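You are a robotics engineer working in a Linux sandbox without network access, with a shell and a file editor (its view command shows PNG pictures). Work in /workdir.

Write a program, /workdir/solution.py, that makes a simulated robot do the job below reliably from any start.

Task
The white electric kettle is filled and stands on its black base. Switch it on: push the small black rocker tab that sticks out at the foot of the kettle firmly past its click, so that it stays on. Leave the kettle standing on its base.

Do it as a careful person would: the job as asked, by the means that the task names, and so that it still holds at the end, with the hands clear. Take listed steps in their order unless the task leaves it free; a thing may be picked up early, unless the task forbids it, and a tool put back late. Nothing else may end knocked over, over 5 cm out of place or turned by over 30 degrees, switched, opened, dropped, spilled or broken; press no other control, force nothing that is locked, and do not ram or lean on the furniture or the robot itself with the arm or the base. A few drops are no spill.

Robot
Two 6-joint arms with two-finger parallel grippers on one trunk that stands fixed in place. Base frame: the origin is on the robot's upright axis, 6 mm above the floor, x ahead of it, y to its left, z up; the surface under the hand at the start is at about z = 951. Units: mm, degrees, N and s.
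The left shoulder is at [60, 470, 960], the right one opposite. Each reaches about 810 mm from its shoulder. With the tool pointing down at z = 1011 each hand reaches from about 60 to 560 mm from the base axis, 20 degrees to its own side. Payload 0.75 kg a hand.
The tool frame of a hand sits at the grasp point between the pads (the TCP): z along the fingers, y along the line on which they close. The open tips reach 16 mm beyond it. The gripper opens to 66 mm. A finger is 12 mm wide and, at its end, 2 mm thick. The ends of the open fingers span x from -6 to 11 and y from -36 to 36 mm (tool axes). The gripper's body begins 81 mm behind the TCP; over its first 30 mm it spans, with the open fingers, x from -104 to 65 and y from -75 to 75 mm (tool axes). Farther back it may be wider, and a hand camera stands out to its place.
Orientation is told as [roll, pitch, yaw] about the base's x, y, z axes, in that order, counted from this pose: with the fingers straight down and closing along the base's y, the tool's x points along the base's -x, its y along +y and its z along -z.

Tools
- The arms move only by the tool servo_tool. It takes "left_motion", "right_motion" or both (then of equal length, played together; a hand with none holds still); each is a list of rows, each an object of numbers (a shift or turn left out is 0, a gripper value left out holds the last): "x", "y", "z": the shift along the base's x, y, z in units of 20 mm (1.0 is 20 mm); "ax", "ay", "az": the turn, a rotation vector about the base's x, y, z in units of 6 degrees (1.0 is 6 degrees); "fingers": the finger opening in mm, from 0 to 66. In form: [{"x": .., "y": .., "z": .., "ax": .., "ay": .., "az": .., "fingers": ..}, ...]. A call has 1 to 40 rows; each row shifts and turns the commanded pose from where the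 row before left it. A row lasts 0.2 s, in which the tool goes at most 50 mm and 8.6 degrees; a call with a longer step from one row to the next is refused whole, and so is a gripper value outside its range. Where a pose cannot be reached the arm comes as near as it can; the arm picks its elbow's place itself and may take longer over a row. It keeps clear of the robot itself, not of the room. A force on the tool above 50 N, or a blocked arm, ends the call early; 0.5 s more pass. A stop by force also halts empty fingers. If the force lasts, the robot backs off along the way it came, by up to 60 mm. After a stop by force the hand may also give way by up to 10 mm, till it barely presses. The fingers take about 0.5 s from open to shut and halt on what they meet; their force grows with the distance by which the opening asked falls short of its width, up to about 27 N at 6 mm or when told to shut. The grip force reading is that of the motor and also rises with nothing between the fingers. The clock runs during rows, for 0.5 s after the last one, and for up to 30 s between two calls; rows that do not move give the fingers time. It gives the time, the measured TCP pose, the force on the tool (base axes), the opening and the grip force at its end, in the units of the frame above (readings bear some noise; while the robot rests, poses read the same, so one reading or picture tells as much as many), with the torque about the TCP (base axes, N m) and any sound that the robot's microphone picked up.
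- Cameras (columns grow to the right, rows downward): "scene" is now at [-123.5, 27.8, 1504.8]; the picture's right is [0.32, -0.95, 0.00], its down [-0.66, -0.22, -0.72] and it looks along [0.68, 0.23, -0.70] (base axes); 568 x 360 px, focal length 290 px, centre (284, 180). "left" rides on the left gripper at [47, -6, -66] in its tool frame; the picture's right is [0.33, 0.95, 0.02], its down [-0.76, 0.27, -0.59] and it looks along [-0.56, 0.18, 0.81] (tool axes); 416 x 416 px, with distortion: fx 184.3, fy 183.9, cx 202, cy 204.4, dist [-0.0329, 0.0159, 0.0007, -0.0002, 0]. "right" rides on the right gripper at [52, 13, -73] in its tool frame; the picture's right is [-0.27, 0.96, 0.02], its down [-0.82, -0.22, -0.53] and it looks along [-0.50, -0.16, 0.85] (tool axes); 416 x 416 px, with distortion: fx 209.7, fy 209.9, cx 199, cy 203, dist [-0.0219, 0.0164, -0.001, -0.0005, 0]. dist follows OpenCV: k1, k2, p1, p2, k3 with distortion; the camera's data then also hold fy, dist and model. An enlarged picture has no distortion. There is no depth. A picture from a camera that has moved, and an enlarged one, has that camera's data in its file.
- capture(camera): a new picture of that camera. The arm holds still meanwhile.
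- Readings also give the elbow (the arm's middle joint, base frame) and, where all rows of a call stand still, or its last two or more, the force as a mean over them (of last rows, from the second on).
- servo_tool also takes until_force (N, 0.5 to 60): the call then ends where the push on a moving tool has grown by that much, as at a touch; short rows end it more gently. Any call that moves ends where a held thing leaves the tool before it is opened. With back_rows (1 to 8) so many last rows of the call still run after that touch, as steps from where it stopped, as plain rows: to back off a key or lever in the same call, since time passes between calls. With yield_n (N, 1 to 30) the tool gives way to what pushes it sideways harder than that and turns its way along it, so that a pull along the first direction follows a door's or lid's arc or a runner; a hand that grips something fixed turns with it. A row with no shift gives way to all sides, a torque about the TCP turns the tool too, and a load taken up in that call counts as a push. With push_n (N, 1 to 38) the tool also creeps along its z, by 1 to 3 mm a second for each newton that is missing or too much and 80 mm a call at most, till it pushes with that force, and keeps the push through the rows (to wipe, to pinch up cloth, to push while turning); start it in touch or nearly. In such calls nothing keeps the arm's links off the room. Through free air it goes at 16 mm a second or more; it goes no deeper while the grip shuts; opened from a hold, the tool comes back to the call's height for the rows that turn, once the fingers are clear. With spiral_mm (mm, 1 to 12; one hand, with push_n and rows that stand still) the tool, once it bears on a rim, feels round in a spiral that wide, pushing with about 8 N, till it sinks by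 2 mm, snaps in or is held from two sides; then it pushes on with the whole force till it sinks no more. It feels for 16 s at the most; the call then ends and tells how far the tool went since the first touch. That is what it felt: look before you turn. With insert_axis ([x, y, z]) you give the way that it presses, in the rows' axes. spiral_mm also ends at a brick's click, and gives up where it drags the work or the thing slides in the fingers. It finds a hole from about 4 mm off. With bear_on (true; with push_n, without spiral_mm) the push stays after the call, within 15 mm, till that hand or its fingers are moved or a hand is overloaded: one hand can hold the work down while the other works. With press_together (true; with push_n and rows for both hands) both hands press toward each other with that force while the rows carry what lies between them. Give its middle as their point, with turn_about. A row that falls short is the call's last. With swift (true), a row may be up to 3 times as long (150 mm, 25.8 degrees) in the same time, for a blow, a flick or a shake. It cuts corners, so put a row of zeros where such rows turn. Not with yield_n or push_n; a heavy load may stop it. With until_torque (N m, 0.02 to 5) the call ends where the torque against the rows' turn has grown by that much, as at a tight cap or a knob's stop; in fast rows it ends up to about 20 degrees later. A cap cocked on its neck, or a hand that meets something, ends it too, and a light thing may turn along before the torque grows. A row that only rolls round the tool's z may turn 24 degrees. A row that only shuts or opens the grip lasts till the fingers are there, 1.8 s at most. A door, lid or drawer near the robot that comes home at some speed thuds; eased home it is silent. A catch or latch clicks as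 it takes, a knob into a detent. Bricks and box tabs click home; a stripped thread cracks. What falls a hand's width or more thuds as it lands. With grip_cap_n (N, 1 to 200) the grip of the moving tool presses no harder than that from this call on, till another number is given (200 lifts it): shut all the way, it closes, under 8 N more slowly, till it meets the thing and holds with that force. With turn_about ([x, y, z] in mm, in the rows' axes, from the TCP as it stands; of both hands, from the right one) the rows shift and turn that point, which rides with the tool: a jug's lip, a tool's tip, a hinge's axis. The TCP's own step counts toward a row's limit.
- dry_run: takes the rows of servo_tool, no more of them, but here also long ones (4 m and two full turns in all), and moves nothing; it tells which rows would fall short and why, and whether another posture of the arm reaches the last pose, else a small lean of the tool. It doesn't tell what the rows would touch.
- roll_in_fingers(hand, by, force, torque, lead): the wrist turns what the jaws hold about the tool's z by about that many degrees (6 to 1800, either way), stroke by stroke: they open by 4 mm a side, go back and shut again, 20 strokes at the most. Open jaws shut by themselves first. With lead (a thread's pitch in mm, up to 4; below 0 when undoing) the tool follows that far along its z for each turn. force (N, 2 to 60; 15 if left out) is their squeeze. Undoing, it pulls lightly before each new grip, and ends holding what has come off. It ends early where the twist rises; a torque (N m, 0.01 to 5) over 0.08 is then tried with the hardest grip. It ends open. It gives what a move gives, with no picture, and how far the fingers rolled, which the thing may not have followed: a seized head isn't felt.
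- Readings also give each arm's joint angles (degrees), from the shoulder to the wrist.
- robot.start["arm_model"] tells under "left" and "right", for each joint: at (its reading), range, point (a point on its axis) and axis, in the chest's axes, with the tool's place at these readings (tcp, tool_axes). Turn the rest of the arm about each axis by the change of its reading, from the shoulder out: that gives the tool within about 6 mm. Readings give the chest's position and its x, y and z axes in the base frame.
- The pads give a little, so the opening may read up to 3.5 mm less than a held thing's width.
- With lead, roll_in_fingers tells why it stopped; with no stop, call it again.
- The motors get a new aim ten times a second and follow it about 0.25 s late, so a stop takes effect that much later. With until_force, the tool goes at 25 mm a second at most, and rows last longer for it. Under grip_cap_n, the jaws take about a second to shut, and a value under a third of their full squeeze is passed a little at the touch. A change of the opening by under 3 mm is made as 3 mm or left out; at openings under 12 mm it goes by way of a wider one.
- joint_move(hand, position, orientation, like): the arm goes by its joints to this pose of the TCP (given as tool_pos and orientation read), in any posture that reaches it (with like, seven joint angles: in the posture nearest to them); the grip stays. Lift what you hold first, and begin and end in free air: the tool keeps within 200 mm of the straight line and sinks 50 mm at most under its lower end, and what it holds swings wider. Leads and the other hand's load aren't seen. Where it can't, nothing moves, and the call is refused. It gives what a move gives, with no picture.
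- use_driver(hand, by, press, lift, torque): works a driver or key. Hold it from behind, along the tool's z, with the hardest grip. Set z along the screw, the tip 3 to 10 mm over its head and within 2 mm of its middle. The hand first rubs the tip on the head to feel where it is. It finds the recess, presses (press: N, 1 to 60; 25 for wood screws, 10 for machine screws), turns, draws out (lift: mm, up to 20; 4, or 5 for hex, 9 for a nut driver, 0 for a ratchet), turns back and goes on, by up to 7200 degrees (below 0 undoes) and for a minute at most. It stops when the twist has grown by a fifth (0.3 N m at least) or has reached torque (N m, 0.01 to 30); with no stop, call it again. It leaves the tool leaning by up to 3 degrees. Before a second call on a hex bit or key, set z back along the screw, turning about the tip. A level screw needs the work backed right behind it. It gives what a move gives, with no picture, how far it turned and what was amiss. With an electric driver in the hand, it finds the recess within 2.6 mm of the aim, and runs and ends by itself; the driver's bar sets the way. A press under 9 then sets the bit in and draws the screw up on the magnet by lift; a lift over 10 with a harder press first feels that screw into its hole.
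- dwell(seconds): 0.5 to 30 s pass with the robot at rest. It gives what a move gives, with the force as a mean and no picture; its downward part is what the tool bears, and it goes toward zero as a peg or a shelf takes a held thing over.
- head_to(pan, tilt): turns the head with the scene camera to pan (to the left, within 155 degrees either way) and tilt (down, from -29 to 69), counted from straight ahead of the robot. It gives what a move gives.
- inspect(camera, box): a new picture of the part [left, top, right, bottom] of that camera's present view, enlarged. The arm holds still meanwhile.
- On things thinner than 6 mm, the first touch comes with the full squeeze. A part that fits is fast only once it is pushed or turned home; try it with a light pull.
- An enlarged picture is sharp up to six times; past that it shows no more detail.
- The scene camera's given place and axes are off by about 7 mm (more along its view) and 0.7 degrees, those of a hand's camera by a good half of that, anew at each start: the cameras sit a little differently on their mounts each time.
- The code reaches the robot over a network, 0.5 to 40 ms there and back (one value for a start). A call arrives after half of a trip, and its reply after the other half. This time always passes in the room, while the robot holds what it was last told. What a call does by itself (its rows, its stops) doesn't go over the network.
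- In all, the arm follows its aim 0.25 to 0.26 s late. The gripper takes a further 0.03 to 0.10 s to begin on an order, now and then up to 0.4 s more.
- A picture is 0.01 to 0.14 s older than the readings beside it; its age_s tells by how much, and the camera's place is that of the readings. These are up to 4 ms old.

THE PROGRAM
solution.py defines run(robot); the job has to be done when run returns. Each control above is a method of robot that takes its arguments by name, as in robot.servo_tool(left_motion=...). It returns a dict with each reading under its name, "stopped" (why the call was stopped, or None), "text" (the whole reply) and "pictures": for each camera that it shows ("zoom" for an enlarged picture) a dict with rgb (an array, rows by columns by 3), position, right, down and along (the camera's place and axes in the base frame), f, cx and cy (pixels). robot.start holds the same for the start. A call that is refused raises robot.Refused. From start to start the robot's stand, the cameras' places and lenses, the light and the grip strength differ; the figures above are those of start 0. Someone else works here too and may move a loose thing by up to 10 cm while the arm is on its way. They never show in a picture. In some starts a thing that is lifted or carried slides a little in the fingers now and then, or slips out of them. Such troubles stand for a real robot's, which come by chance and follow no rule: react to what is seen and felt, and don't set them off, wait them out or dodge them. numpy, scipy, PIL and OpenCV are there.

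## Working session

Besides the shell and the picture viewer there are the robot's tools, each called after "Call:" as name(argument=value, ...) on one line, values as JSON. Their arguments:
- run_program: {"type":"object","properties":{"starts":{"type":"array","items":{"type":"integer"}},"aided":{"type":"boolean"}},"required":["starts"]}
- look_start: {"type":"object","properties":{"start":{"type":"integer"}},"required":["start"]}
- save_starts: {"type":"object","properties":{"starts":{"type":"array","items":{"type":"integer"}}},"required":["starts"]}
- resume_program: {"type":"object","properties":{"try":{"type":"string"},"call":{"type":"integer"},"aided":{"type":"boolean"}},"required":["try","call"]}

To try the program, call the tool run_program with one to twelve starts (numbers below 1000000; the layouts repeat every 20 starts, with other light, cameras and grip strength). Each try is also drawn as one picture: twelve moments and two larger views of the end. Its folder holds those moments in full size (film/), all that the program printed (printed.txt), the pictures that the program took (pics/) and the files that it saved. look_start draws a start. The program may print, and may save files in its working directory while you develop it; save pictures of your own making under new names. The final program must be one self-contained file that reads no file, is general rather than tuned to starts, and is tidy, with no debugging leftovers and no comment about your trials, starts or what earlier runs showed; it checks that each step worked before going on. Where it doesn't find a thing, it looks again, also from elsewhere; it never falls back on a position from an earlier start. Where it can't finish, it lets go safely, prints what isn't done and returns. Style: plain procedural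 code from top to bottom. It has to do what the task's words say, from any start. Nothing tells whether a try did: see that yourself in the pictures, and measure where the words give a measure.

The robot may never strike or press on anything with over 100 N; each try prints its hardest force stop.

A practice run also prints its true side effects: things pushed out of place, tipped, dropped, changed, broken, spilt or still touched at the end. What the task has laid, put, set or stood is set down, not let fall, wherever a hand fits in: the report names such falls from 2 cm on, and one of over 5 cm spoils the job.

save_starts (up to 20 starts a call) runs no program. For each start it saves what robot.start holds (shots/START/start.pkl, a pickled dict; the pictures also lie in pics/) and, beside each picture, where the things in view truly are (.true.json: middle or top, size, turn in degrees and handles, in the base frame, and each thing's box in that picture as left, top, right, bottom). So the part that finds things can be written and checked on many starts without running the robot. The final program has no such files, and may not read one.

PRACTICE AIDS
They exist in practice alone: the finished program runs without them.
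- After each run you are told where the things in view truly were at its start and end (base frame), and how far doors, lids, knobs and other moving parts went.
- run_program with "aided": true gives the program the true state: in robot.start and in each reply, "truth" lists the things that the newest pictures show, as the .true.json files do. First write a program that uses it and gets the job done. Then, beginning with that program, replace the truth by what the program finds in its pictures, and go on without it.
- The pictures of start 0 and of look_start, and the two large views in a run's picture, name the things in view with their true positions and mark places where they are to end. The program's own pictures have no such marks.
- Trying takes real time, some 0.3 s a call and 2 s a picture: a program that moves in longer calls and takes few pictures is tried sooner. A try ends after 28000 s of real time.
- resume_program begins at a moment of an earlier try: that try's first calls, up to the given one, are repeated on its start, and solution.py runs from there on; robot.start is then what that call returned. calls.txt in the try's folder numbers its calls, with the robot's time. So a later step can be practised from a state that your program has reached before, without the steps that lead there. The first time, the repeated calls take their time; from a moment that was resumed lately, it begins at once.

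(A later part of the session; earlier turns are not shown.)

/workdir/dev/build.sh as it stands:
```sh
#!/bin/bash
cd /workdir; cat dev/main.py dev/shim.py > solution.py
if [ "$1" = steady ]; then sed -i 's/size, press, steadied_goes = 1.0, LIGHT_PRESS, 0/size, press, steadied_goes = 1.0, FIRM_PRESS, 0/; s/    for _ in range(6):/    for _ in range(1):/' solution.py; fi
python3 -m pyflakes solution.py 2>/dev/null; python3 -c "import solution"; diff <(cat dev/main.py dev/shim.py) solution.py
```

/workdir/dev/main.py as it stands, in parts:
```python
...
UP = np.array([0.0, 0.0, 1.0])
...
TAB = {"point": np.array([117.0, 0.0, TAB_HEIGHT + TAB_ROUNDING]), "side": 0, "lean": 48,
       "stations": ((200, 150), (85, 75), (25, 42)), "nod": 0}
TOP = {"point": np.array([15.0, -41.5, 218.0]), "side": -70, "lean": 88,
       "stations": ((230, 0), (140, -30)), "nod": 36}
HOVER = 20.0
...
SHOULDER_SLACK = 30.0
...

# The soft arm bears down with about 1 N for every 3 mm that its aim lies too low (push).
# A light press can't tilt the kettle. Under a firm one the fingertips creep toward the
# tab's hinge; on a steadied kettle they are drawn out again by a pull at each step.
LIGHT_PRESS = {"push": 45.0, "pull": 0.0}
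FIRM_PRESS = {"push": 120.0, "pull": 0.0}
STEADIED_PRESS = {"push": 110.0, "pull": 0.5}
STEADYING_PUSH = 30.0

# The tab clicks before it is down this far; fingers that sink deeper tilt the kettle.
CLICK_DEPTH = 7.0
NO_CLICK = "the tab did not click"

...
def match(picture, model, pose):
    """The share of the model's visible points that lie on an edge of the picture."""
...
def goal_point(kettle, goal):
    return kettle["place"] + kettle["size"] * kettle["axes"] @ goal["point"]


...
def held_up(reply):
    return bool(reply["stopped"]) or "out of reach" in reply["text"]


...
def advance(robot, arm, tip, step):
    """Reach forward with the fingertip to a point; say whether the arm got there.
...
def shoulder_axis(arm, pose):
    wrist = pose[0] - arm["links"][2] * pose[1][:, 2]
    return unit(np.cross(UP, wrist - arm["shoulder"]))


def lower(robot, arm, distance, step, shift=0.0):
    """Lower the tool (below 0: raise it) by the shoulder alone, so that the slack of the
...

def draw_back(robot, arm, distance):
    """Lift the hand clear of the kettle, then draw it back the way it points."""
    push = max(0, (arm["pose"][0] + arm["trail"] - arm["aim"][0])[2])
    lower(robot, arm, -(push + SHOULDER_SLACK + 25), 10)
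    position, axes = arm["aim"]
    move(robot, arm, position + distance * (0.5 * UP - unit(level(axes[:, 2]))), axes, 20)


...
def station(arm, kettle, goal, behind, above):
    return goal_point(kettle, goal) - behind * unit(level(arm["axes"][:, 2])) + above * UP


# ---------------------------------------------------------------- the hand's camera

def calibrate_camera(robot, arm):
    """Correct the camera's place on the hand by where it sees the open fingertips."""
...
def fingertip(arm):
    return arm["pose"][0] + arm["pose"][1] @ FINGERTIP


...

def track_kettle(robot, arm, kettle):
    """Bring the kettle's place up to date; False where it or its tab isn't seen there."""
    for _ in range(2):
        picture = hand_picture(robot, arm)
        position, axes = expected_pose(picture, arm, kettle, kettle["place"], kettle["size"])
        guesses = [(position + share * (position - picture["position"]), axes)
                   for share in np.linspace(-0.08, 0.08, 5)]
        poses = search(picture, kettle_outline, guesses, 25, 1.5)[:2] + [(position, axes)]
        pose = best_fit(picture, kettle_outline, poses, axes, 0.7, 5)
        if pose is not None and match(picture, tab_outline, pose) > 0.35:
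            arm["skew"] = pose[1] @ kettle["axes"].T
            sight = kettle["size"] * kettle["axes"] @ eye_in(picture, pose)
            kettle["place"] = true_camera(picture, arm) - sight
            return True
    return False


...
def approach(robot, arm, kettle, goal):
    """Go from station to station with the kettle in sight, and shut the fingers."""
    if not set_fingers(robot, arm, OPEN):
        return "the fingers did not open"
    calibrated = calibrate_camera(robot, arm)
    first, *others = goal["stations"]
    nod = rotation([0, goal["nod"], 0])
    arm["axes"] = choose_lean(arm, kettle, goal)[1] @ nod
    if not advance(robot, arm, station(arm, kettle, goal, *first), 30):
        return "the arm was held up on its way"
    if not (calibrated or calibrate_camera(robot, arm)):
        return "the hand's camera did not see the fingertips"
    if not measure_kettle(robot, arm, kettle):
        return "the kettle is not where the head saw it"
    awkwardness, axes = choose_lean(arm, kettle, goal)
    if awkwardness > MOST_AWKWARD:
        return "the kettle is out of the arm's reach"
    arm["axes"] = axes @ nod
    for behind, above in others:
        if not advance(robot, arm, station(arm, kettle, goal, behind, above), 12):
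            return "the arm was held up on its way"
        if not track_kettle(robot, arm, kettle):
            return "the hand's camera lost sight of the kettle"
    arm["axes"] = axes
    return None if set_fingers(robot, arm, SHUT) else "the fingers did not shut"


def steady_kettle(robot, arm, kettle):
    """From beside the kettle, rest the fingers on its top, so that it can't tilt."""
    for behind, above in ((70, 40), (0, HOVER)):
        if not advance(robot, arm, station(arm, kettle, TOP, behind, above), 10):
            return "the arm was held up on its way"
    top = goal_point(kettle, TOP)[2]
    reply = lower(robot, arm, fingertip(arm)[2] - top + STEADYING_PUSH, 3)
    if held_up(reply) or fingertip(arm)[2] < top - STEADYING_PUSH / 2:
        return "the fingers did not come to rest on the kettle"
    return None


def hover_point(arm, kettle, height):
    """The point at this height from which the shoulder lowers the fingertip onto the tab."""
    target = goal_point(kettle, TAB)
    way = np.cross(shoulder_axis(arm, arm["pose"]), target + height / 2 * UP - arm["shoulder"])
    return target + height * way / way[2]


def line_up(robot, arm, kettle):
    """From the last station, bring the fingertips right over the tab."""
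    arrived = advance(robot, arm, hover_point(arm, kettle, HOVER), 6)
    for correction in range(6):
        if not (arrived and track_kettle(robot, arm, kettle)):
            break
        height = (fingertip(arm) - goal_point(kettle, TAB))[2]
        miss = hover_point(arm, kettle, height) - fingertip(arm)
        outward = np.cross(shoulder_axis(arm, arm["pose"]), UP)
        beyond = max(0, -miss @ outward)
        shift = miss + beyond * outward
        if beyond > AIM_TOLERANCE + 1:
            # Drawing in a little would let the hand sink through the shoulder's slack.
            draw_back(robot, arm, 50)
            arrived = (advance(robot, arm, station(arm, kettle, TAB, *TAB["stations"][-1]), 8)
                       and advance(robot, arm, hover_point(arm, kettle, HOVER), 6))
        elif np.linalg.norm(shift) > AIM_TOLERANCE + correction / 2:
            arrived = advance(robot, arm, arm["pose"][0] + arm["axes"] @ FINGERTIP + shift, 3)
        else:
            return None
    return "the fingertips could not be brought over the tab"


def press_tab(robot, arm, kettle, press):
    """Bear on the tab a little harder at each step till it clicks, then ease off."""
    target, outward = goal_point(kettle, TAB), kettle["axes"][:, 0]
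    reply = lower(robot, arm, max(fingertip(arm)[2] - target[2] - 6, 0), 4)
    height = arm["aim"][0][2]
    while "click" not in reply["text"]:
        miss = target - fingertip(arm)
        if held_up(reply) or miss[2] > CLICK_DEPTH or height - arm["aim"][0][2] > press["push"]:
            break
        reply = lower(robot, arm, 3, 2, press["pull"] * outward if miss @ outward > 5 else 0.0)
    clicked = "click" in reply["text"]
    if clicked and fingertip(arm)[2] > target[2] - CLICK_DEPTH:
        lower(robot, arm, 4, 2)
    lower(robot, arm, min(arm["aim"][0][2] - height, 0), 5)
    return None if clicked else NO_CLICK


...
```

```bash
cd /workdir; for f in runs/0{10,11,14,15}_start*/log.txt runs/012_start1[146]/log.txt; do echo $f; grep "^mv r" $f | sed -E 's/.*rel \[ *([-0-9.]+) +([-0-9.]+) +([-0-9.]+) *\](.*click)?.*/\3\4/; s/ F .*click/C/' | tr '\n' ' ' | cut -c1-700; echo; done; for f in runs/0{09,12,13,16,18}_start*/log.txt; do n=${f#*start}; n=${n%/*}; echo $((n%20)) $n $(grep "press_tab" $f | tail -1| sed 's/.*size/size/; s/ d .*rel/ rel/'); done | sort -n
```

```text
runs/010_start*/log.txt

runs/011_start*/log.txt

runs/014_start11/log.txt
145.8 73.5 41.4 42.1 18.5 8.2 5.2 4. 1.7 1.7 1.7 1.4 1.2 1.1 1.4 1.4 1.3 1. 0.8 0.8 0.7 1.6 39.8 125. 165.5 168. 161. 66.4 42.5 41.2 18.9 12.7 4.5 4.6 1.8 1.6 1.5 1.3 1.3 1.3 1.3 1.1 1.1 0.9 0.7 0.7 0.3 -0.1 -1.5 -3.1 -3.1 -3.3 -6.4 -16.4 1.2 33.9 122.2 166.9 169.4 160.3 66.1 41.9 42.9 19.5 6.7 6.2 3.3 0.4 0.4 0.3 0.1 0. 0. 0. -0.1 -0.2 -0.5 -0.4 -0.5 -3.6 -3.8 -4.6 -5.2 -5.1 -13.5 0.1 38.2 123.5 166.3 170.2 160.1 66.8 41.9 39.9 17.8 9.1 4.7 4.8 1.6 1.6 1.5 1.4 1.2 1.1 1.1 1.3 1.2 1. 1.1 0.5 0.5 -3.2 -6. -6.2 -6.3 -11.1 1.4 40.2 124.7 169.7 172.1 159.5 68. 40.6 38.8 18.5 10.1 5.7 6. 3.3 3.3 3.1 3.2 3. 3. 2.9 2.7 2.5 2.5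 2.4 2.4 1.7 1.8 -1.5 -1.6 -4.7 -5.8 -14.6 3.2 38.2 124.4 170.9 

runs/014_start14/log.txt
mv r 4.7 rel  F [8.7, 8.0, 11.5] q [ 34.7 -15.4  80.    0.4 115.5]  158.7 67.1 41. 40.2 19.1 9.9 7. 1.2 1. 0.9 1.1 0.9 0.7 0.7 0.7 0.4 0.6 0.5 0.4 0.2 0.2 0.9 31.6 123.1 264.4 264. 159.2 66.1 41.8 40.4 20.5 6.7 3.3 1.7 1.3 1. 1. 1. 0.8 0.9 0.5 0.6 0.6 0.8 0.4 0.4 0.3 0.2 0.3 -12.4C -10.4 30.2 120.5 265.3 

runs/015_start*/log.txt

runs/012_start11/log.txt
mv r 6.9 rel  F [-6.3, -11.2, -8.1] q [ 57.6 -10.9  88.1 -25.4  62. ]  72.2 40.6 40.7 19.1 8.2 4.9 5. 2.4 1.9 1.6 1.5 1.4 1.5 1.4 1.2 1.3 1.3 1.2 1.3 1. 1.1 0.9 0.9 0.8 0.7 0.4 0.3 -0.5 -0.6 -0.4 -1.6 -9.8C -10.3 -11.2 -21.5 -8.8 38.2 125.7 166.5 

runs/012_start14/log.txt
mv r 4.6 rel  F [7.9, 7.5, 9.2] q [ 34.7 -15.4  80.1   0.4 115.3]  mv r 11.9 rel  F [1.1, 1.1, 6.7] q [ 60.9   2.8  99.6 -30.   35.6]  67.7 41.8 41.3 18.8 8.7 4.2 2.7 1.2 1.2 0.9 0.8 0.9 0.8 0.7 0.7 0.6 0.6 0.6 0.6 0.6 0.7 0.5 0.5 0.3 0.2 0.1 0.1 0.1 0.2 -11.5C -11.3 -18.9 -10.2 32.5 121.1 264.9 

runs/012_start16/log.txt
mv r 6.7 rel  F [-5.5, -10.9, -8.4] q [ 63.8 -12.   93.3 -25.7  58. ]  76.1 39.7 38.1 19.8 6.7 5.2 2.4 2.4 2.2 2.1 2.1 2. 1.9 1.8 1.7 1.8 1.8 1.7 1.6 1.6 1.2 -7.4C -7.3 -7.4 -7.4 -7.6 -7.6 -7.5 -7.5 -7.7 -7.6 -7.7 -7.7 -7.9 -7.9 -8. -8.9 -21. -9.1 36.3 120.2 177.6 

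0 20 size 1.060 pp [566.5 23.2 997.2] rel [-1.8 1.6 -8. ] skew [2.4 1.5 1.1]
1 1 size 1.070 pp [582.1 -29.3 981.6] rel [-2.2 0.5 51.8] skew [-2.3 0.5 -0.7]
1 201 size 1.061 pp [576.8 -33.7 983.7] rel [-1.7 2. -9.4] skew [-2.1 0.7 -0.3]
2 202 size 0.964 pp [505.5 -39.5 917.9] rel [-1.8 1.4 -8.5] skew [1.9 0.1 0.3]
2 22 size 0.941 pp [502.7 -39.7 918.7] rel [ -2.6 0.5 -10.2] skew [ 1.3 -0.1 0.4]
3 203 size 0.997 pp [581.8 -19.6 919.2] rel [-1. 0.1 -5.9] skew [-0.9 3.3 -0.9]
3 3 size 1.004 pp [586.9 -16.9 919.3] rel [-7.4 -1. 54.9] skew [-0.8 2.9 -1.8]
4 204 size 0.915 pp [ 526.1 -136.3 883. ] rel [-1.1 0.2 -8.1] skew [ 4.1 2.2 -3.7]
4 24 size 0.936 pp [ 528.8 -135.4 881.5] rel [-1.6 -0.6 -5.8] skew [ 4.1 1.7 -3.7]
4 4
4 4 size 0.923 pp [ 528. -136.7 881.3] rel [-0.9 -0.8 -6.8] skew [ 3.8 1.3 -2.8]
5 205 size 0.966 pp [ 547.9 -100.6 905.1] rel [-0.7 0.3 -8. ] skew [ 1.1 0.9 -1.9]
5 5 size 0.946 pp [ 550.8 -100.1 905.8] rel [-3. -2.4 -8.6] skew [ 1.5 1.1 -2. ]
5 5 size 0.948 pp [ 546.7 -101.6 905.7] rel [-1.6 1.7 -8.2] skew [ 1.5 1.1 -2. ]
6 206 size 1.083 pp [577.6 33.5 979.3] rel [-3.3 1.7 -7.4] skew [-3.6 0.7 -0.5]
6 26 size 1.065 pp [576.5 33. 979.7] rel [-2. -0.9 -7.7] skew [-3.2 0.8 -0.3]
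7 207 size 1.062 pp [ 574.3 23.1 1014.7] rel [-7.6 0.3 -8.8] skew [ 3.5 5.3 -1.9]
7 7 size 1.111 pp [ 582. 28.9 1012.7] rel [-1.7 -2.4 57.7] skew [ 3.4 5.5 -2.3]
8 208 size 0.972 pp [579.1 -16.7 930.6] rel [-2.8 0.4 -9. ] skew [ 1.4 1.3 -1.5]
8 8 size 0.978 pp [583.6 -13.4 930.1] rel [-7.4 0.1 51.4] skew [ 1.7 1.1 -1.6]
9 209 size 1.066 pp [ 571.5 -114.6 987.4] rel [-2.9 -1.3 -6.9] skew [-0.1 0.7 0.9]
9 29 size 1.028 pp [ 566.9 -115.8 988.9] rel [-1.3 -1.3 -9.8] skew [-0.6 0.8 1.2]
9 9 size 1.049 pp [ 569.8 -115. 988.1] rel [-3.8 0.8 -8.4] skew [0.2 1. 1.8]
10 10 size 1.018 pp [496.9 14.2 982.1] rel [-4.7 -0.3 69.2] skew [-2. -2.1 0.9]
10 210 size 1.051 pp [495.2 13. 980.3] rel [-1.7 -0.1 -7.2] skew [-1.4 -1.4 0.5]
11 11 size 1.042 pp [ 562.3 -52.5 1006.1] rel [ 0.9 0.7 -12.4] skew [-0.8 -0.2 -1.2]
11 11 size 1.051 pp [ 564.1 -56.2 1004.8] rel [-5.6 0.5 -8.8] skew [-0.5 -0.7 0.6]
11 11 size 1.052 pp [ 569.1 -53. 1004.8] rel [-5.9 2.6 -7. ] skew [-0.6 -0.4 0.5]
11 211 size 1.114 pp [ 570.1 -54.3 1002.6] rel [-2.7 -0.4 -5.9] skew [-0.5 -0.6 -0. ]
12 12 size 0.939 pp [547.7 -31.3 892.6] rel [-2.3 -2.2 -9.6] skew [-0.6 0.6 -0.9]
12 212 size 0.951 pp [544.8 -33.5 890.9] rel [-2.1 -0.2 -7.6] skew [-0.2 0.3 -0.4]
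13 13 size 0.959 pp [498.5 -75. 902.5] rel [ 0.7 -1.5 -7.7] skew [-0.7 -1.4 3.3]
13 33 size 0.935 pp [493.7 -76.6 904.6] rel [ -0.7 0.4 -10.5] skew [-0.9 -1.6 1.7]
14 14 size 0.948 pp [488.3 65.7 911.7] rel [ 1.3 0.8 -11.5] skew [-1.3 -0.7 -0.2]
14 14 size 0.955 pp [488.7 64.1 910.8] rel [ -1.1 0.1 -10.2] skew [-1. -1.2 1.1]
14 14 size 0.955 pp [492.7 66.7 910.9] rel [-2. -1. -8.9] skew [-1.1 -1.2 1.1]
15 15
15 35 size 1.067 pp [ 590.4 -44.6 1014.3] rel [-1.1 0.9 -9.5] skew [ 2.2 0.1 -2.1]
16 16 size 1.054 pp [514. -14.2 990. ] rel [-4.4 -0.2 -9.1] skew [ 2.3 2.7 -2.8]
16 16 size 1.055 pp [518.6 -11.3 990.1] rel [-3.1 -0.6 74.6] skew [ 2.3 2.7 -2.8]
17 17 size 1.073 pp [ 568.1 49.5 1025.8] rel [ 1.1 0.5 -11.3] skew [ 1.8 0.4 -1.5]
17 37 size 1.056 pp [ 570.9 50.4 1026.7] rel [ 2.5 -0.4 68. ] skew [ 2. 0.5 -2.1]
18 18 size 0.899 pp [538.6 42.3 886.9] rel [ 1.4 0.1 -11.4] skew [-1.5 -3.4 2. ]
18 38 size 0.918 pp [539.6 43.1 886. ] rel [ 0.7 -1.2 -8.1] skew [-0.7 -3.5 1.9]
19 19 size 1.038 pp [589.6 -21.4 974.7] rel [-0.7 -0.8 67.9] skew [-3.5 -1.5 0.6]grep: runs/010_start*/log.txt: No such file or directory
grep: runs/011_start*/log.txt: No such file or directory
grep: runs/015_start*/log.txt: No such file or directory
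```

```bash
cd /workdir; python3 - <<'EOF'
s=open('dev/main.py').read()
def rep(a,b,n=1):
    global s
    assert s.count(a)==n,(a,s.count(a))
    s=s.replace(a,b)
rep(s[s.index("# The soft arm bears down"):s.index("NO_CLICK =")],
'''# The soft arm bears down with about 1 N for every 3 mm that its aim lies too low (push).
# A light press can't tilt the kettle; a firm one can, so it may not sink as deep. Under load
# the fingertips creep toward the tab's hinge; on a steadied kettle a pull draws them out.
LIGHT_PRESS = {"push": 45.0, "depth": 15.0, "pull": 0.0}
FIRM_PRESS = {"push": 120.0, "depth": 8.0, "pull": 0.0}
STEADIED_PRESS = {"push": 110.0, "depth": 15.0, "pull": 0.5}
STEADYING_PUSH = 25.0
CLICK_DEPTH = 7.0
''')
rep('''def track_kettle(robot, arm, kettle):
    """Bring the kettle's place up to date; False where it or its tab isn't seen there."""''',
'''def track_kettle(robot, arm, kettle, part):
    """Bring the kettle's place up to date; False where it, or this part of it, isn't seen."""''')
rep("match(picture, tab_outline, pose) > 0.35","match(picture, part, pose) > 0.35")
rep("if not track_kettle(robot, arm, kettle):","if not track_kettle(robot, arm, kettle, body_outline):")
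rep("arrived and track_kettle(robot, arm, kettle))","arrived and track_kettle(robot, arm, kettle, tab_outline))")
rep('''def draw_back(robot, arm, distance):
    """Lift the hand clear of the kettle, then draw it back the way it points."""
    push = max(0, (arm["pose"][0] + arm["trail"] - arm["aim"][0])[2])
    lower(robot, arm, -(push + SHOULDER_SLACK + 25), 10)
''','''def push_of(arm):
    """How far above its aim the tool is held by what it rests on."""
    return max(0, (arm["pose"][0] + arm["trail"] - arm["aim"][0])[2])


def draw_back(robot, arm, distance):
    """Lift the hand clear of the kettle, then draw it back the way it points."""
    lower(robot, arm, -(push_of(arm) + SHOULDER_SLACK + 25), 10)
''')
rep(s[s.index("def steady_kettle("):s.index("def line_up(")],
'''def steady_kettle(robot, arm, kettle):
    """From the last station, rest the fingers on the kettle's top, so that it can't tilt."""
    if not (advance(robot, arm, station(arm, kettle, TOP, 80, 45), 10)
            and advance(robot, arm, hover_point(arm, kettle, TOP, 45), 10)):
        return "the arm was held up on its way"
    while push_of(arm) < STEADYING_PUSH:
        reply = lower(robot, arm, 10, 4)
        if held_up(reply) or (goal_point(kettle, TOP) - fingertip(arm))[2] > 25:
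            return "the fingers did not come to rest on the kettle"
    return None


''')
rep('''

# ---------------------------------------------------------------- the hand's camera''','''

def hover_point(arm, kettle, goal, height):
    """The point at this height from which the shoulder lowers the fingertip onto the goal."""
    target = goal_point(kettle, goal)
    way = np.cross(shoulder_axis(arm, arm["pose"]), target + height / 2 * UP - arm["shoulder"])
    return target + height * way / way[2]


# ---------------------------------------------------------------- the hand's camera''')
rep("hover_point(arm, kettle, HOVER)","hover_point(arm, kettle, TAB, HOVER)",2)
rep("hover_point(arm, kettle, height)","hover_point(arm, kettle, TAB, height)")
rep('''        if held_up(reply) or miss[2] > CLICK_DEPTH or height - arm["aim"][0][2] > press["push"]:
''','''        if held_up(reply) or miss[2] > press["depth"] or height - arm["aim"][0][2] > press["push"]:
''')
open('dev/main.py','w').write(s)
EOF
dev/build.sh steady
```

```text
711c711
<     size, press, steadied_goes = 1.0, LIGHT_PRESS, 0
---
>     size, press, steadied_goes = 1.0, FIRM_PRESS, 0
713c713
<     for _ in range(6):
---
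>     for _ in range(1):
```

Call:
run_program(starts=[15,9,0,1,2,3,6,207,16,17])

```text
start 15: the program ran to its end; ended at 71 s after 48 calls; force stops 0; side effects: none; picture: runs/019_start15/film.png
truly, at the start (base frame, mm): kettle switch middle [597.0, -44.0, 1010.0], turned to 0.0 degrees (shut 0.0, open 14.0); dish brush middle [283.0, -580.0, 989.0], turned -100.0 degrees; food waste caddy lid middle [698.0, -313.0, 1171.0], turned to -0.0 degrees (shut 0.0, open 108.0); food waste caddy middle [699.0, -314.0, 1066.0], turned -145.0 degrees
truly, at the end (base frame, mm): kettle switch middle [599.0, -40.0, 1000.0], turned to 14.0 degrees (shut 0.0, open 14.0); dish brush middle [283.0, -580.0, 989.0], turned -100.0 degrees; tea towel middle [428.0, -60.0, 972.0], its own corners [[286.0, -225.0, 970.0], [291.0, -223.0, 972.0], [291.0, -216.0, 974.0], [291.0, -211.0, 976.0]], 26% lying open; food waste caddy lid middle [698.0, -313.0, 1171.0], turned to -0.0 degrees (shut 0.0, open 108.0)
truly, parts that move: kettle switch turns from 0 (shut) to 14 (open) degrees: 0 at the start, 0 to 14 on the way, 14 at the end; food waste caddy lid turns from 0 (shut) to 108 (open) degrees: -0 at the start, -0 to -0 on the way, -0 at the end; kettle lid turns from 0 (shut) to 82 (open) degrees: -0 at the start, -0 to -0 on the way, -0 at the end; wall cupboard light button slides from 0 (shut) to 2 (open) mm: -0 at the start, -0 to -0 on the way, -0 at the end; food waste caddy handle turns from -94 (shut) to 94 (open) degrees: -94 at the start, -94 to -94 on the way, -94 at the end
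The kettle is on: its lamp is lit and it stands on its base.

start 9: the program ran to its end; ended at 73 s after 50 calls; force stops 0; side effects: none; picture: runs/019_start9/film.png
truly, at the start (base frame, mm): kettle switch middle [572.0, -106.0, 987.0], turned to 0.0 degrees (shut 0.0, open 14.0); dish brush middle [278.0, -656.0, 968.0], turned -85.0 degrees; tea towel middle [409.0, -129.0, 950.0], its own corners [[280.0, -294.0, 949.0], [285.0, -293.0, 950.0], [284.0, -286.0, 952.0], [285.0, -281.0, 954.0]], 26% lying open; food waste caddy lid middle [724.0, -413.0, 1160.0], turned to -0.0 degrees (shut 0.0, open 108.0); food waste caddy middle [725.0, -413.0, 1050.0], turned -64.0 degrees
truly, at the end (base frame, mm): kettle switch middle [574.0, -103.0, 977.0], turned to 14.0 degrees (shut 0.0, open 14.0); tea towel middle [409.0, -129.0, 950.0], its own corners [[280.0, -294.0, 949.0], [285.0, -293.0, 950.0], [284.0, -286.0, 952.0], [285.0, -281.0, 954.0]], 26% lying open; dish brush middle [278.0, -656.0, 968.0], turned -85.0 degrees
truly, parts that move: kettle switch turns from 0 (shut) to 14 (open) degrees: 0 at the start, 0 to 14 on the way, 14 at the end; food waste caddy lid turns from 0 (shut) to 108 (open) degrees: -0 at the start, -0 to -0 on the way, -0 at the end; kettle lid turns from 0 (shut) to 82 (open) degrees: -0 at the start, -0 to -0 on the way, -0 at the end; wall cupboard light button slides from 0 (shut) to 2 (open) mm: -0 at the start, -0 to -0 on the way, -0 at the end; food waste caddy handle turns from -94 (shut) to 94 (open) degrees: -94 at the start, -94 to -94 on the way, -94 at the end
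The kettle is on: its lamp is lit and it stands on its base.

start 0: the program ran to its end; ended at 70 s after 46 calls; force stops 0; side effects: none; picture: runs/019_start0/film.png
truly, at the start (base frame, mm): kettle switch middle [568.0, 34.0, 991.0], turned to 0.0 degrees (shut 0.0, open 14.0); dish brush middle [345.0, -560.0, 973.0], turned -77.0 degrees
truly, at the end (base frame, mm): kettle switch middle [569.0, 34.0, 981.0], turned to 14.0 degrees (shut 0.0, open 14.0); dish brush middle [345.0, -560.0, 973.0], turned -77.0 degrees; tea towel middle [407.0, -11.0, 953.0], its own corners [[299.0, -194.0, 952.0], [304.0, -192.0, 953.0], [302.0, -185.0, 955.0], [302.0, -180.0, 957.0]], 26% lying open; food waste caddy lid middle [700.0, -218.0, 1155.0], turned to -0.0 degrees (shut 0.0, open 108.0)
truly, parts that move: kettle switch turns from 0 (shut) to 14 (open) degrees: 0 at the start, 0 to 14 on the way, 14 at the end; kettle lid turns from 0 (shut) to 82 (open) degrees: -0 at the start, -0 to -0 on the way, -0 at the end; wall cupboard light button slides from 0 (shut) to 2 (open) mm: -0 at the start, -0 to -0 on the way, -0 at the end; food waste caddy handle turns from -94 (shut) to 94 (open) degrees: -94 at the start, -94 to -94 on the way, -94 at the end; food waste caddy lid turns from 0 (shut) to 108 (open) degrees: -0 at the start, -0 to -0 on the way, -0 at the end
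The kettle is on: its lamp is lit and it stands on its base.

start 1: the program ran to its end; ended at 68 s after 47 calls; force stops 0; side effects: none; picture: runs/019_start1/film.png
truly, at the start (base frame, mm): kettle switch middle [577.0, -27.0, 986.0], turned to 0.0 degrees (shut 0.0, open 14.0); dish brush middle [319.0, -581.0, 965.0], turned -108.0 degrees
truly, at the end (base frame, mm): kettle switch middle [578.0, -27.0, 976.0], turned to 14.0 degrees (shut 0.0, open 14.0); dish brush middle [319.0, -581.0, 965.0], turned -108.0 degrees; tea towel middle [414.0, -55.0, 949.0], its own corners [[288.0, -225.0, 947.0], [293.0, -223.0, 949.0], [292.0, -216.0, 950.0], [292.0, -211.0, 952.0]], 26% lying open
truly, parts that move: kettle switch turns from 0 (shut) to 14 (open) degrees: 0 at the start, 0 to 14 on the way, 14 at the end; kettle lid turns from 0 (shut) to 82 (open) degrees: -0 at the start, -0 to -0 on the way, -0 at the end; wall cupboard light button slides from 0 (shut) to 2 (open) mm: -0 at the start, -0 to -0 on the way, -0 at the end; food waste caddy lid turns from 0 (shut) to 108 (open) degrees: -0 at the start, -0 to -0 on the way, -0 at the end; food waste caddy handle turns from -94 (shut) to 94 (open) degrees: -94 at the start, -94 to -94 on the way, -94 at the end
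The kettle is on: its lamp is lit and it stands on its base.

start 2: the program ran to its end; ended at 76 s after 52 calls; force stops 0; side effects: none; picture: runs/019_start2/film.png
truly, at the start (base frame, mm): kettle switch middle [514.0, -39.0, 913.0], turned to 0.0 degrees (shut 0.0, open 14.0); tea towel middle [363.0, -58.0, 880.0], its own corners [[241.0, -208.0, 878.0], [246.0, -207.0, 880.0], [245.0, -200.0, 881.0], [246.0, -195.0, 883.0]], 26% lying open; kettle lid middle [610.0, 2.0, 1082.0], turned to -0.0 degrees (shut 0.0, open 82.0); kettle middle [607.0, -24.0, 986.0], turned -95.0 degrees; food waste caddy lid middle [642.0, -308.0, 1078.0], turned to -0.0 degrees (shut 0.0, open 108.0); kettle base middle [610.0, 6.0, 888.0], turned -95.0 degrees
truly, at the end (base frame, mm): kettle switch middle [515.0, -39.0, 904.0], turned to 14.0 degrees (shut 0.0, open 14.0); dish brush middle [246.0, -556.0, 896.0], turned -91.0 degrees; food waste caddy lid middle [642.0, -308.0, 1078.0], turned to -0.0 degrees (shut 0.0, open 108.0); tea towel middle [363.0, -58.0, 880.0], its own corners [[241.0, -208.0, 878.0], [246.0, -207.0, 880.0], [245.0, -200.0, 881.0], [246.0, -195.0, 883.0]], 26% lying open; food waste caddy middle [643.0, -309.0, 974.0], turned -129.0 degrees
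truly, parts that move: kettle switch turns from 0 (shut) to 14 (open) degrees: 0 at the start, 0 to 14 on the way, 14 at the end; kettle lid turns from 0 (shut) to 82 (open) degrees: -0 at the start, -0 to -0 on the way, -0 at the end; food waste caddy lid turns from 0 (shut) to 108 (open) degrees: -0 at the start, -0 to -0 on the way, -0 at the end; wall cupboard light button slides from 0 (shut) to 2 (open) mm: -0 at the start, -0 to -0 on the way, -0 at the end; food waste caddy handle turns from -94 (shut) to 94 (open) degrees: -94 at the start, -94 to -94 on the way, -94 at the end
The kettle is on: its lamp is lit and it stands on its base.

start 3: the program ran to its end; ended at 72 s after 49 calls; force stops 0; side effects: none; picture: runs/019_start3/film.png
truly, at the start (base frame, mm): kettle switch middle [577.0, -5.0, 927.0], turned to 0.0 degrees (shut 0.0, open 14.0); tea towel middle [426.0, -40.0, 892.0], its own corners [[319.0, -205.0, 890.0], [323.0, -203.0, 892.0], [322.0, -197.0, 893.0], [322.0, -192.0, 896.0]], 26% lying open; kettle lid middle [670.0, 48.0, 1099.0], turned to -0.0 degrees (shut 0.0, open 82.0)
truly, at the end (base frame, mm): kettle switch middle [578.0, -4.0, 917.0], turned to 14.0 degrees (shut 0.0, open 14.0); dish brush middle [363.0, -531.0, 909.0], turned -100.0 degrees; tea towel middle [426.0, -40.0, 892.0], its own corners [[319.0, -205.0, 890.0], [323.0, -203.0, 892.0], [322.0, -197.0, 893.0], [322.0, -192.0, 896.0]], 26% lying open
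truly, parts that move: kettle switch turns from 0 (shut) to 14 (open) degrees: 0 at the start, 0 to 14 on the way, 14 at the end; kettle lid turns from 0 (shut) to 82 (open) degrees: -0 at the start, -0 to -0 on the way, -0 at the end; wall cupboard light button slides from 0 (shut) to 2 (open) mm: -0 at the start, -0 to -0 on the way, -0 at the end; food waste caddy handle turns from -94 (shut) to 94 (open) degrees: -94 at the start, -94 to -94 on the way, -94 at the end; food waste caddy lid turns from 0 (shut) to 108 (open) degrees: -0 at the start, -0 to -0 on the way, -0 at the end
The kettle is on: its lamp is lit and it stands on its base.

start 6: the program ran to its end; ended at 77 s after 53 calls; force stops 0; side effects: none; picture: runs/019_start6/film.png
truly, at the start (base frame, mm): kettle switch middle [574.0, 36.0, 987.0], turned to 0.0 degrees (shut 0.0, open 14.0); dish brush middle [419.0, -541.0, 969.0], turned -135.0 degrees
truly, at the end (base frame, mm): kettle switch middle [575.0, 36.0, 977.0], turned to 14.0 degrees (shut 0.0, open 14.0); dish brush middle [419.0, -541.0, 969.0], turned -135.0 degrees; tea towel middle [414.0, -6.0, 950.0], its own corners [[303.0, -185.0, 949.0], [308.0, -183.0, 950.0], [306.0, -176.0, 952.0], [306.0, -171.0, 954.0]], 26% lying open
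truly, parts that move: kettle switch turns from 0 (shut) to 14 (open) degrees: 0 at the start, 0 to 14 on the way, 14 at the end; kettle lid turns from 0 (shut) to 82 (open) degrees: -0 at the start, -0 to -0 on the way, -0 at the end; wall cupboard light button slides from 0 (shut) to 2 (open) mm: -0 at the start, -0 to -0 on the way, -0 at the end; food waste caddy lid turns from 0 (shut) to 108 (open) degrees: -0 at the start, -0 to -0 on the way, -0 at the end; food waste caddy handle turns from -94 (shut) to 94 (open) degrees: -94 at the start, -94 to -94 on the way, -94 at the end
The kettle is on: its lamp is lit and it stands on its base.

start 207: the program ran to its end; ended at 89 s after 62 calls; force stops 0; side effects: none; picture: runs/019_start207/film.png
truly, at the start (base frame, mm): kettle switch middle [574.0, 36.0, 1015.0], turned to 0.0 degrees (shut 0.0, open 14.0); dish brush middle [420.0, -552.0, 995.0], turned -115.0 degrees
truly, at the end (base frame, mm): kettle switch middle [575.0, 36.0, 1005.0], turned to 14.0 degrees (shut 0.0, open 14.0); dish brush middle [420.0, -552.0, 995.0], turned -115.0 degrees; tea towel middle [413.0, -12.0, 977.0], its own corners [[306.0, -199.0, 975.0], [311.0, -197.0, 977.0], [310.0, -190.0, 979.0], [309.0, -185.0, 981.0]], 26% lying open
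truly, parts that move: kettle switch turns from 0 (shut) to 14 (open) degrees: 0 at the start, 0 to 14 on the way, 14 at the end; kettle lid turns from 0 (shut) to 82 (open) degrees: -0 at the start, -0 to -0 on the way, -0 at the end; wall cupboard light button slides from 0 (shut) to 2 (open) mm: -0 at the start, -0 to -0 on the way, -0 at the end; food waste caddy lid turns from 0 (shut) to 108 (open) degrees: -0 at the start, -0 to -0 on the way, -0 at the end; food waste caddy handle turns from -94 (shut) to 94 (open) degrees: -94 at the start, -94 to -94 on the way, -94 at the end
The kettle is on: its lamp is lit and it stands on its base.

start 16: the program ran to its end; ended at 80 s after 56 calls; force stops 0; side effects: none; picture: runs/019_start16/film.png
truly, at the start (base frame, mm): kettle switch middle [515.0, -6.0, 990.0], turned to 0.0 degrees (shut 0.0, open 14.0); dish brush middle [310.0, -580.0, 971.0], turned -81.0 degrees; food waste caddy lid middle [696.0, -281.0, 1171.0], turned to -0.0 degrees (shut 0.0, open 108.0)
truly, at the end (base frame, mm): kettle switch middle [517.0, -6.0, 980.0], turned to 14.0 degrees (shut 0.0, open 14.0); dish brush middle [310.0, -580.0, 971.0], turned -81.0 degrees; tea towel middle [356.0, -51.0, 953.0], its own corners [[250.0, -233.0, 951.0], [254.0, -231.0, 953.0], [253.0, -224.0, 954.0], [253.0, -219.0, 957.0]], 26% lying open; food waste caddy lid middle [696.0, -281.0, 1171.0], turned to -0.0 degrees (shut 0.0, open 108.0)
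truly, parts that move: kettle switch turns from 0 (shut) to 14 (open) degrees: 0 at the start, 0 to 14 on the way, 14 at the end; food waste caddy lid turns from 0 (shut) to 108 (open) degrees: -0 at the start, -0 to -0 on the way, -0 at the end; kettle lid turns from 0 (shut) to 82 (open) degrees: -0 at the start, -0 to -0 on the way, -0 at the end; wall cupboard light button slides from 0 (shut) to 2 (open) mm: -0 at the start, -0 to -0 on the way, -0 at the end; food waste caddy handle turns from -94 (shut) to 94 (open) degrees: -94 at the start, -94 to -94 on the way, -94 at the end
The kettle is on: its lamp is lit and it stands on its base.

start 17: the program ran to its end; ended at 85 s after 59 calls; force stops 0; side effects: none; picture: runs/019_start17/film.png
truly, at the start (base frame, mm): kettle switch middle [578.0, 46.0, 1019.0], turned to 0.0 degrees (shut 0.0, open 14.0); dish brush middle [308.0, -533.0, 1001.0], turned -84.0 degrees
truly, at the end (base frame, mm): kettle switch middle [579.0, 47.0, 1009.0], turned to 14.0 degrees (shut 0.0, open 14.0); dish brush middle [308.0, -533.0, 1001.0], turned -84.0 degrees; tea towel middle [412.0, 14.0, 981.0], its own corners [[287.0, -163.0, 979.0], [292.0, -162.0, 981.0], [291.0, -154.0, 982.0], [291.0, -149.0, 985.0]], 26% lying open
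truly, parts that move: kettle switch turns from 0 (shut) to 14 (open) degrees: 0 at the start, 0 to 14 on the way, 14 at the end; kettle lid turns from 0 (shut) to 82 (open) degrees: -0 at the start, -0 to -0 on the way, -0 at the end; wall cupboard light button slides from 0 (shut) to 2 (open) mm: -0 at the start, -0 to -0 on the way, -0 at the end; food waste caddy lid turns from 0 (shut) to 108 (open) degrees: -0 at the start, -0 to -0 on the way, -0 at the end; food waste caddy handle turns from -94 (shut) to 94 (open) degrees: -94 at the start, -94 to -94 on the way, -94 at the end
The kettle is on: its lamp is lit and it stands on its base.
```

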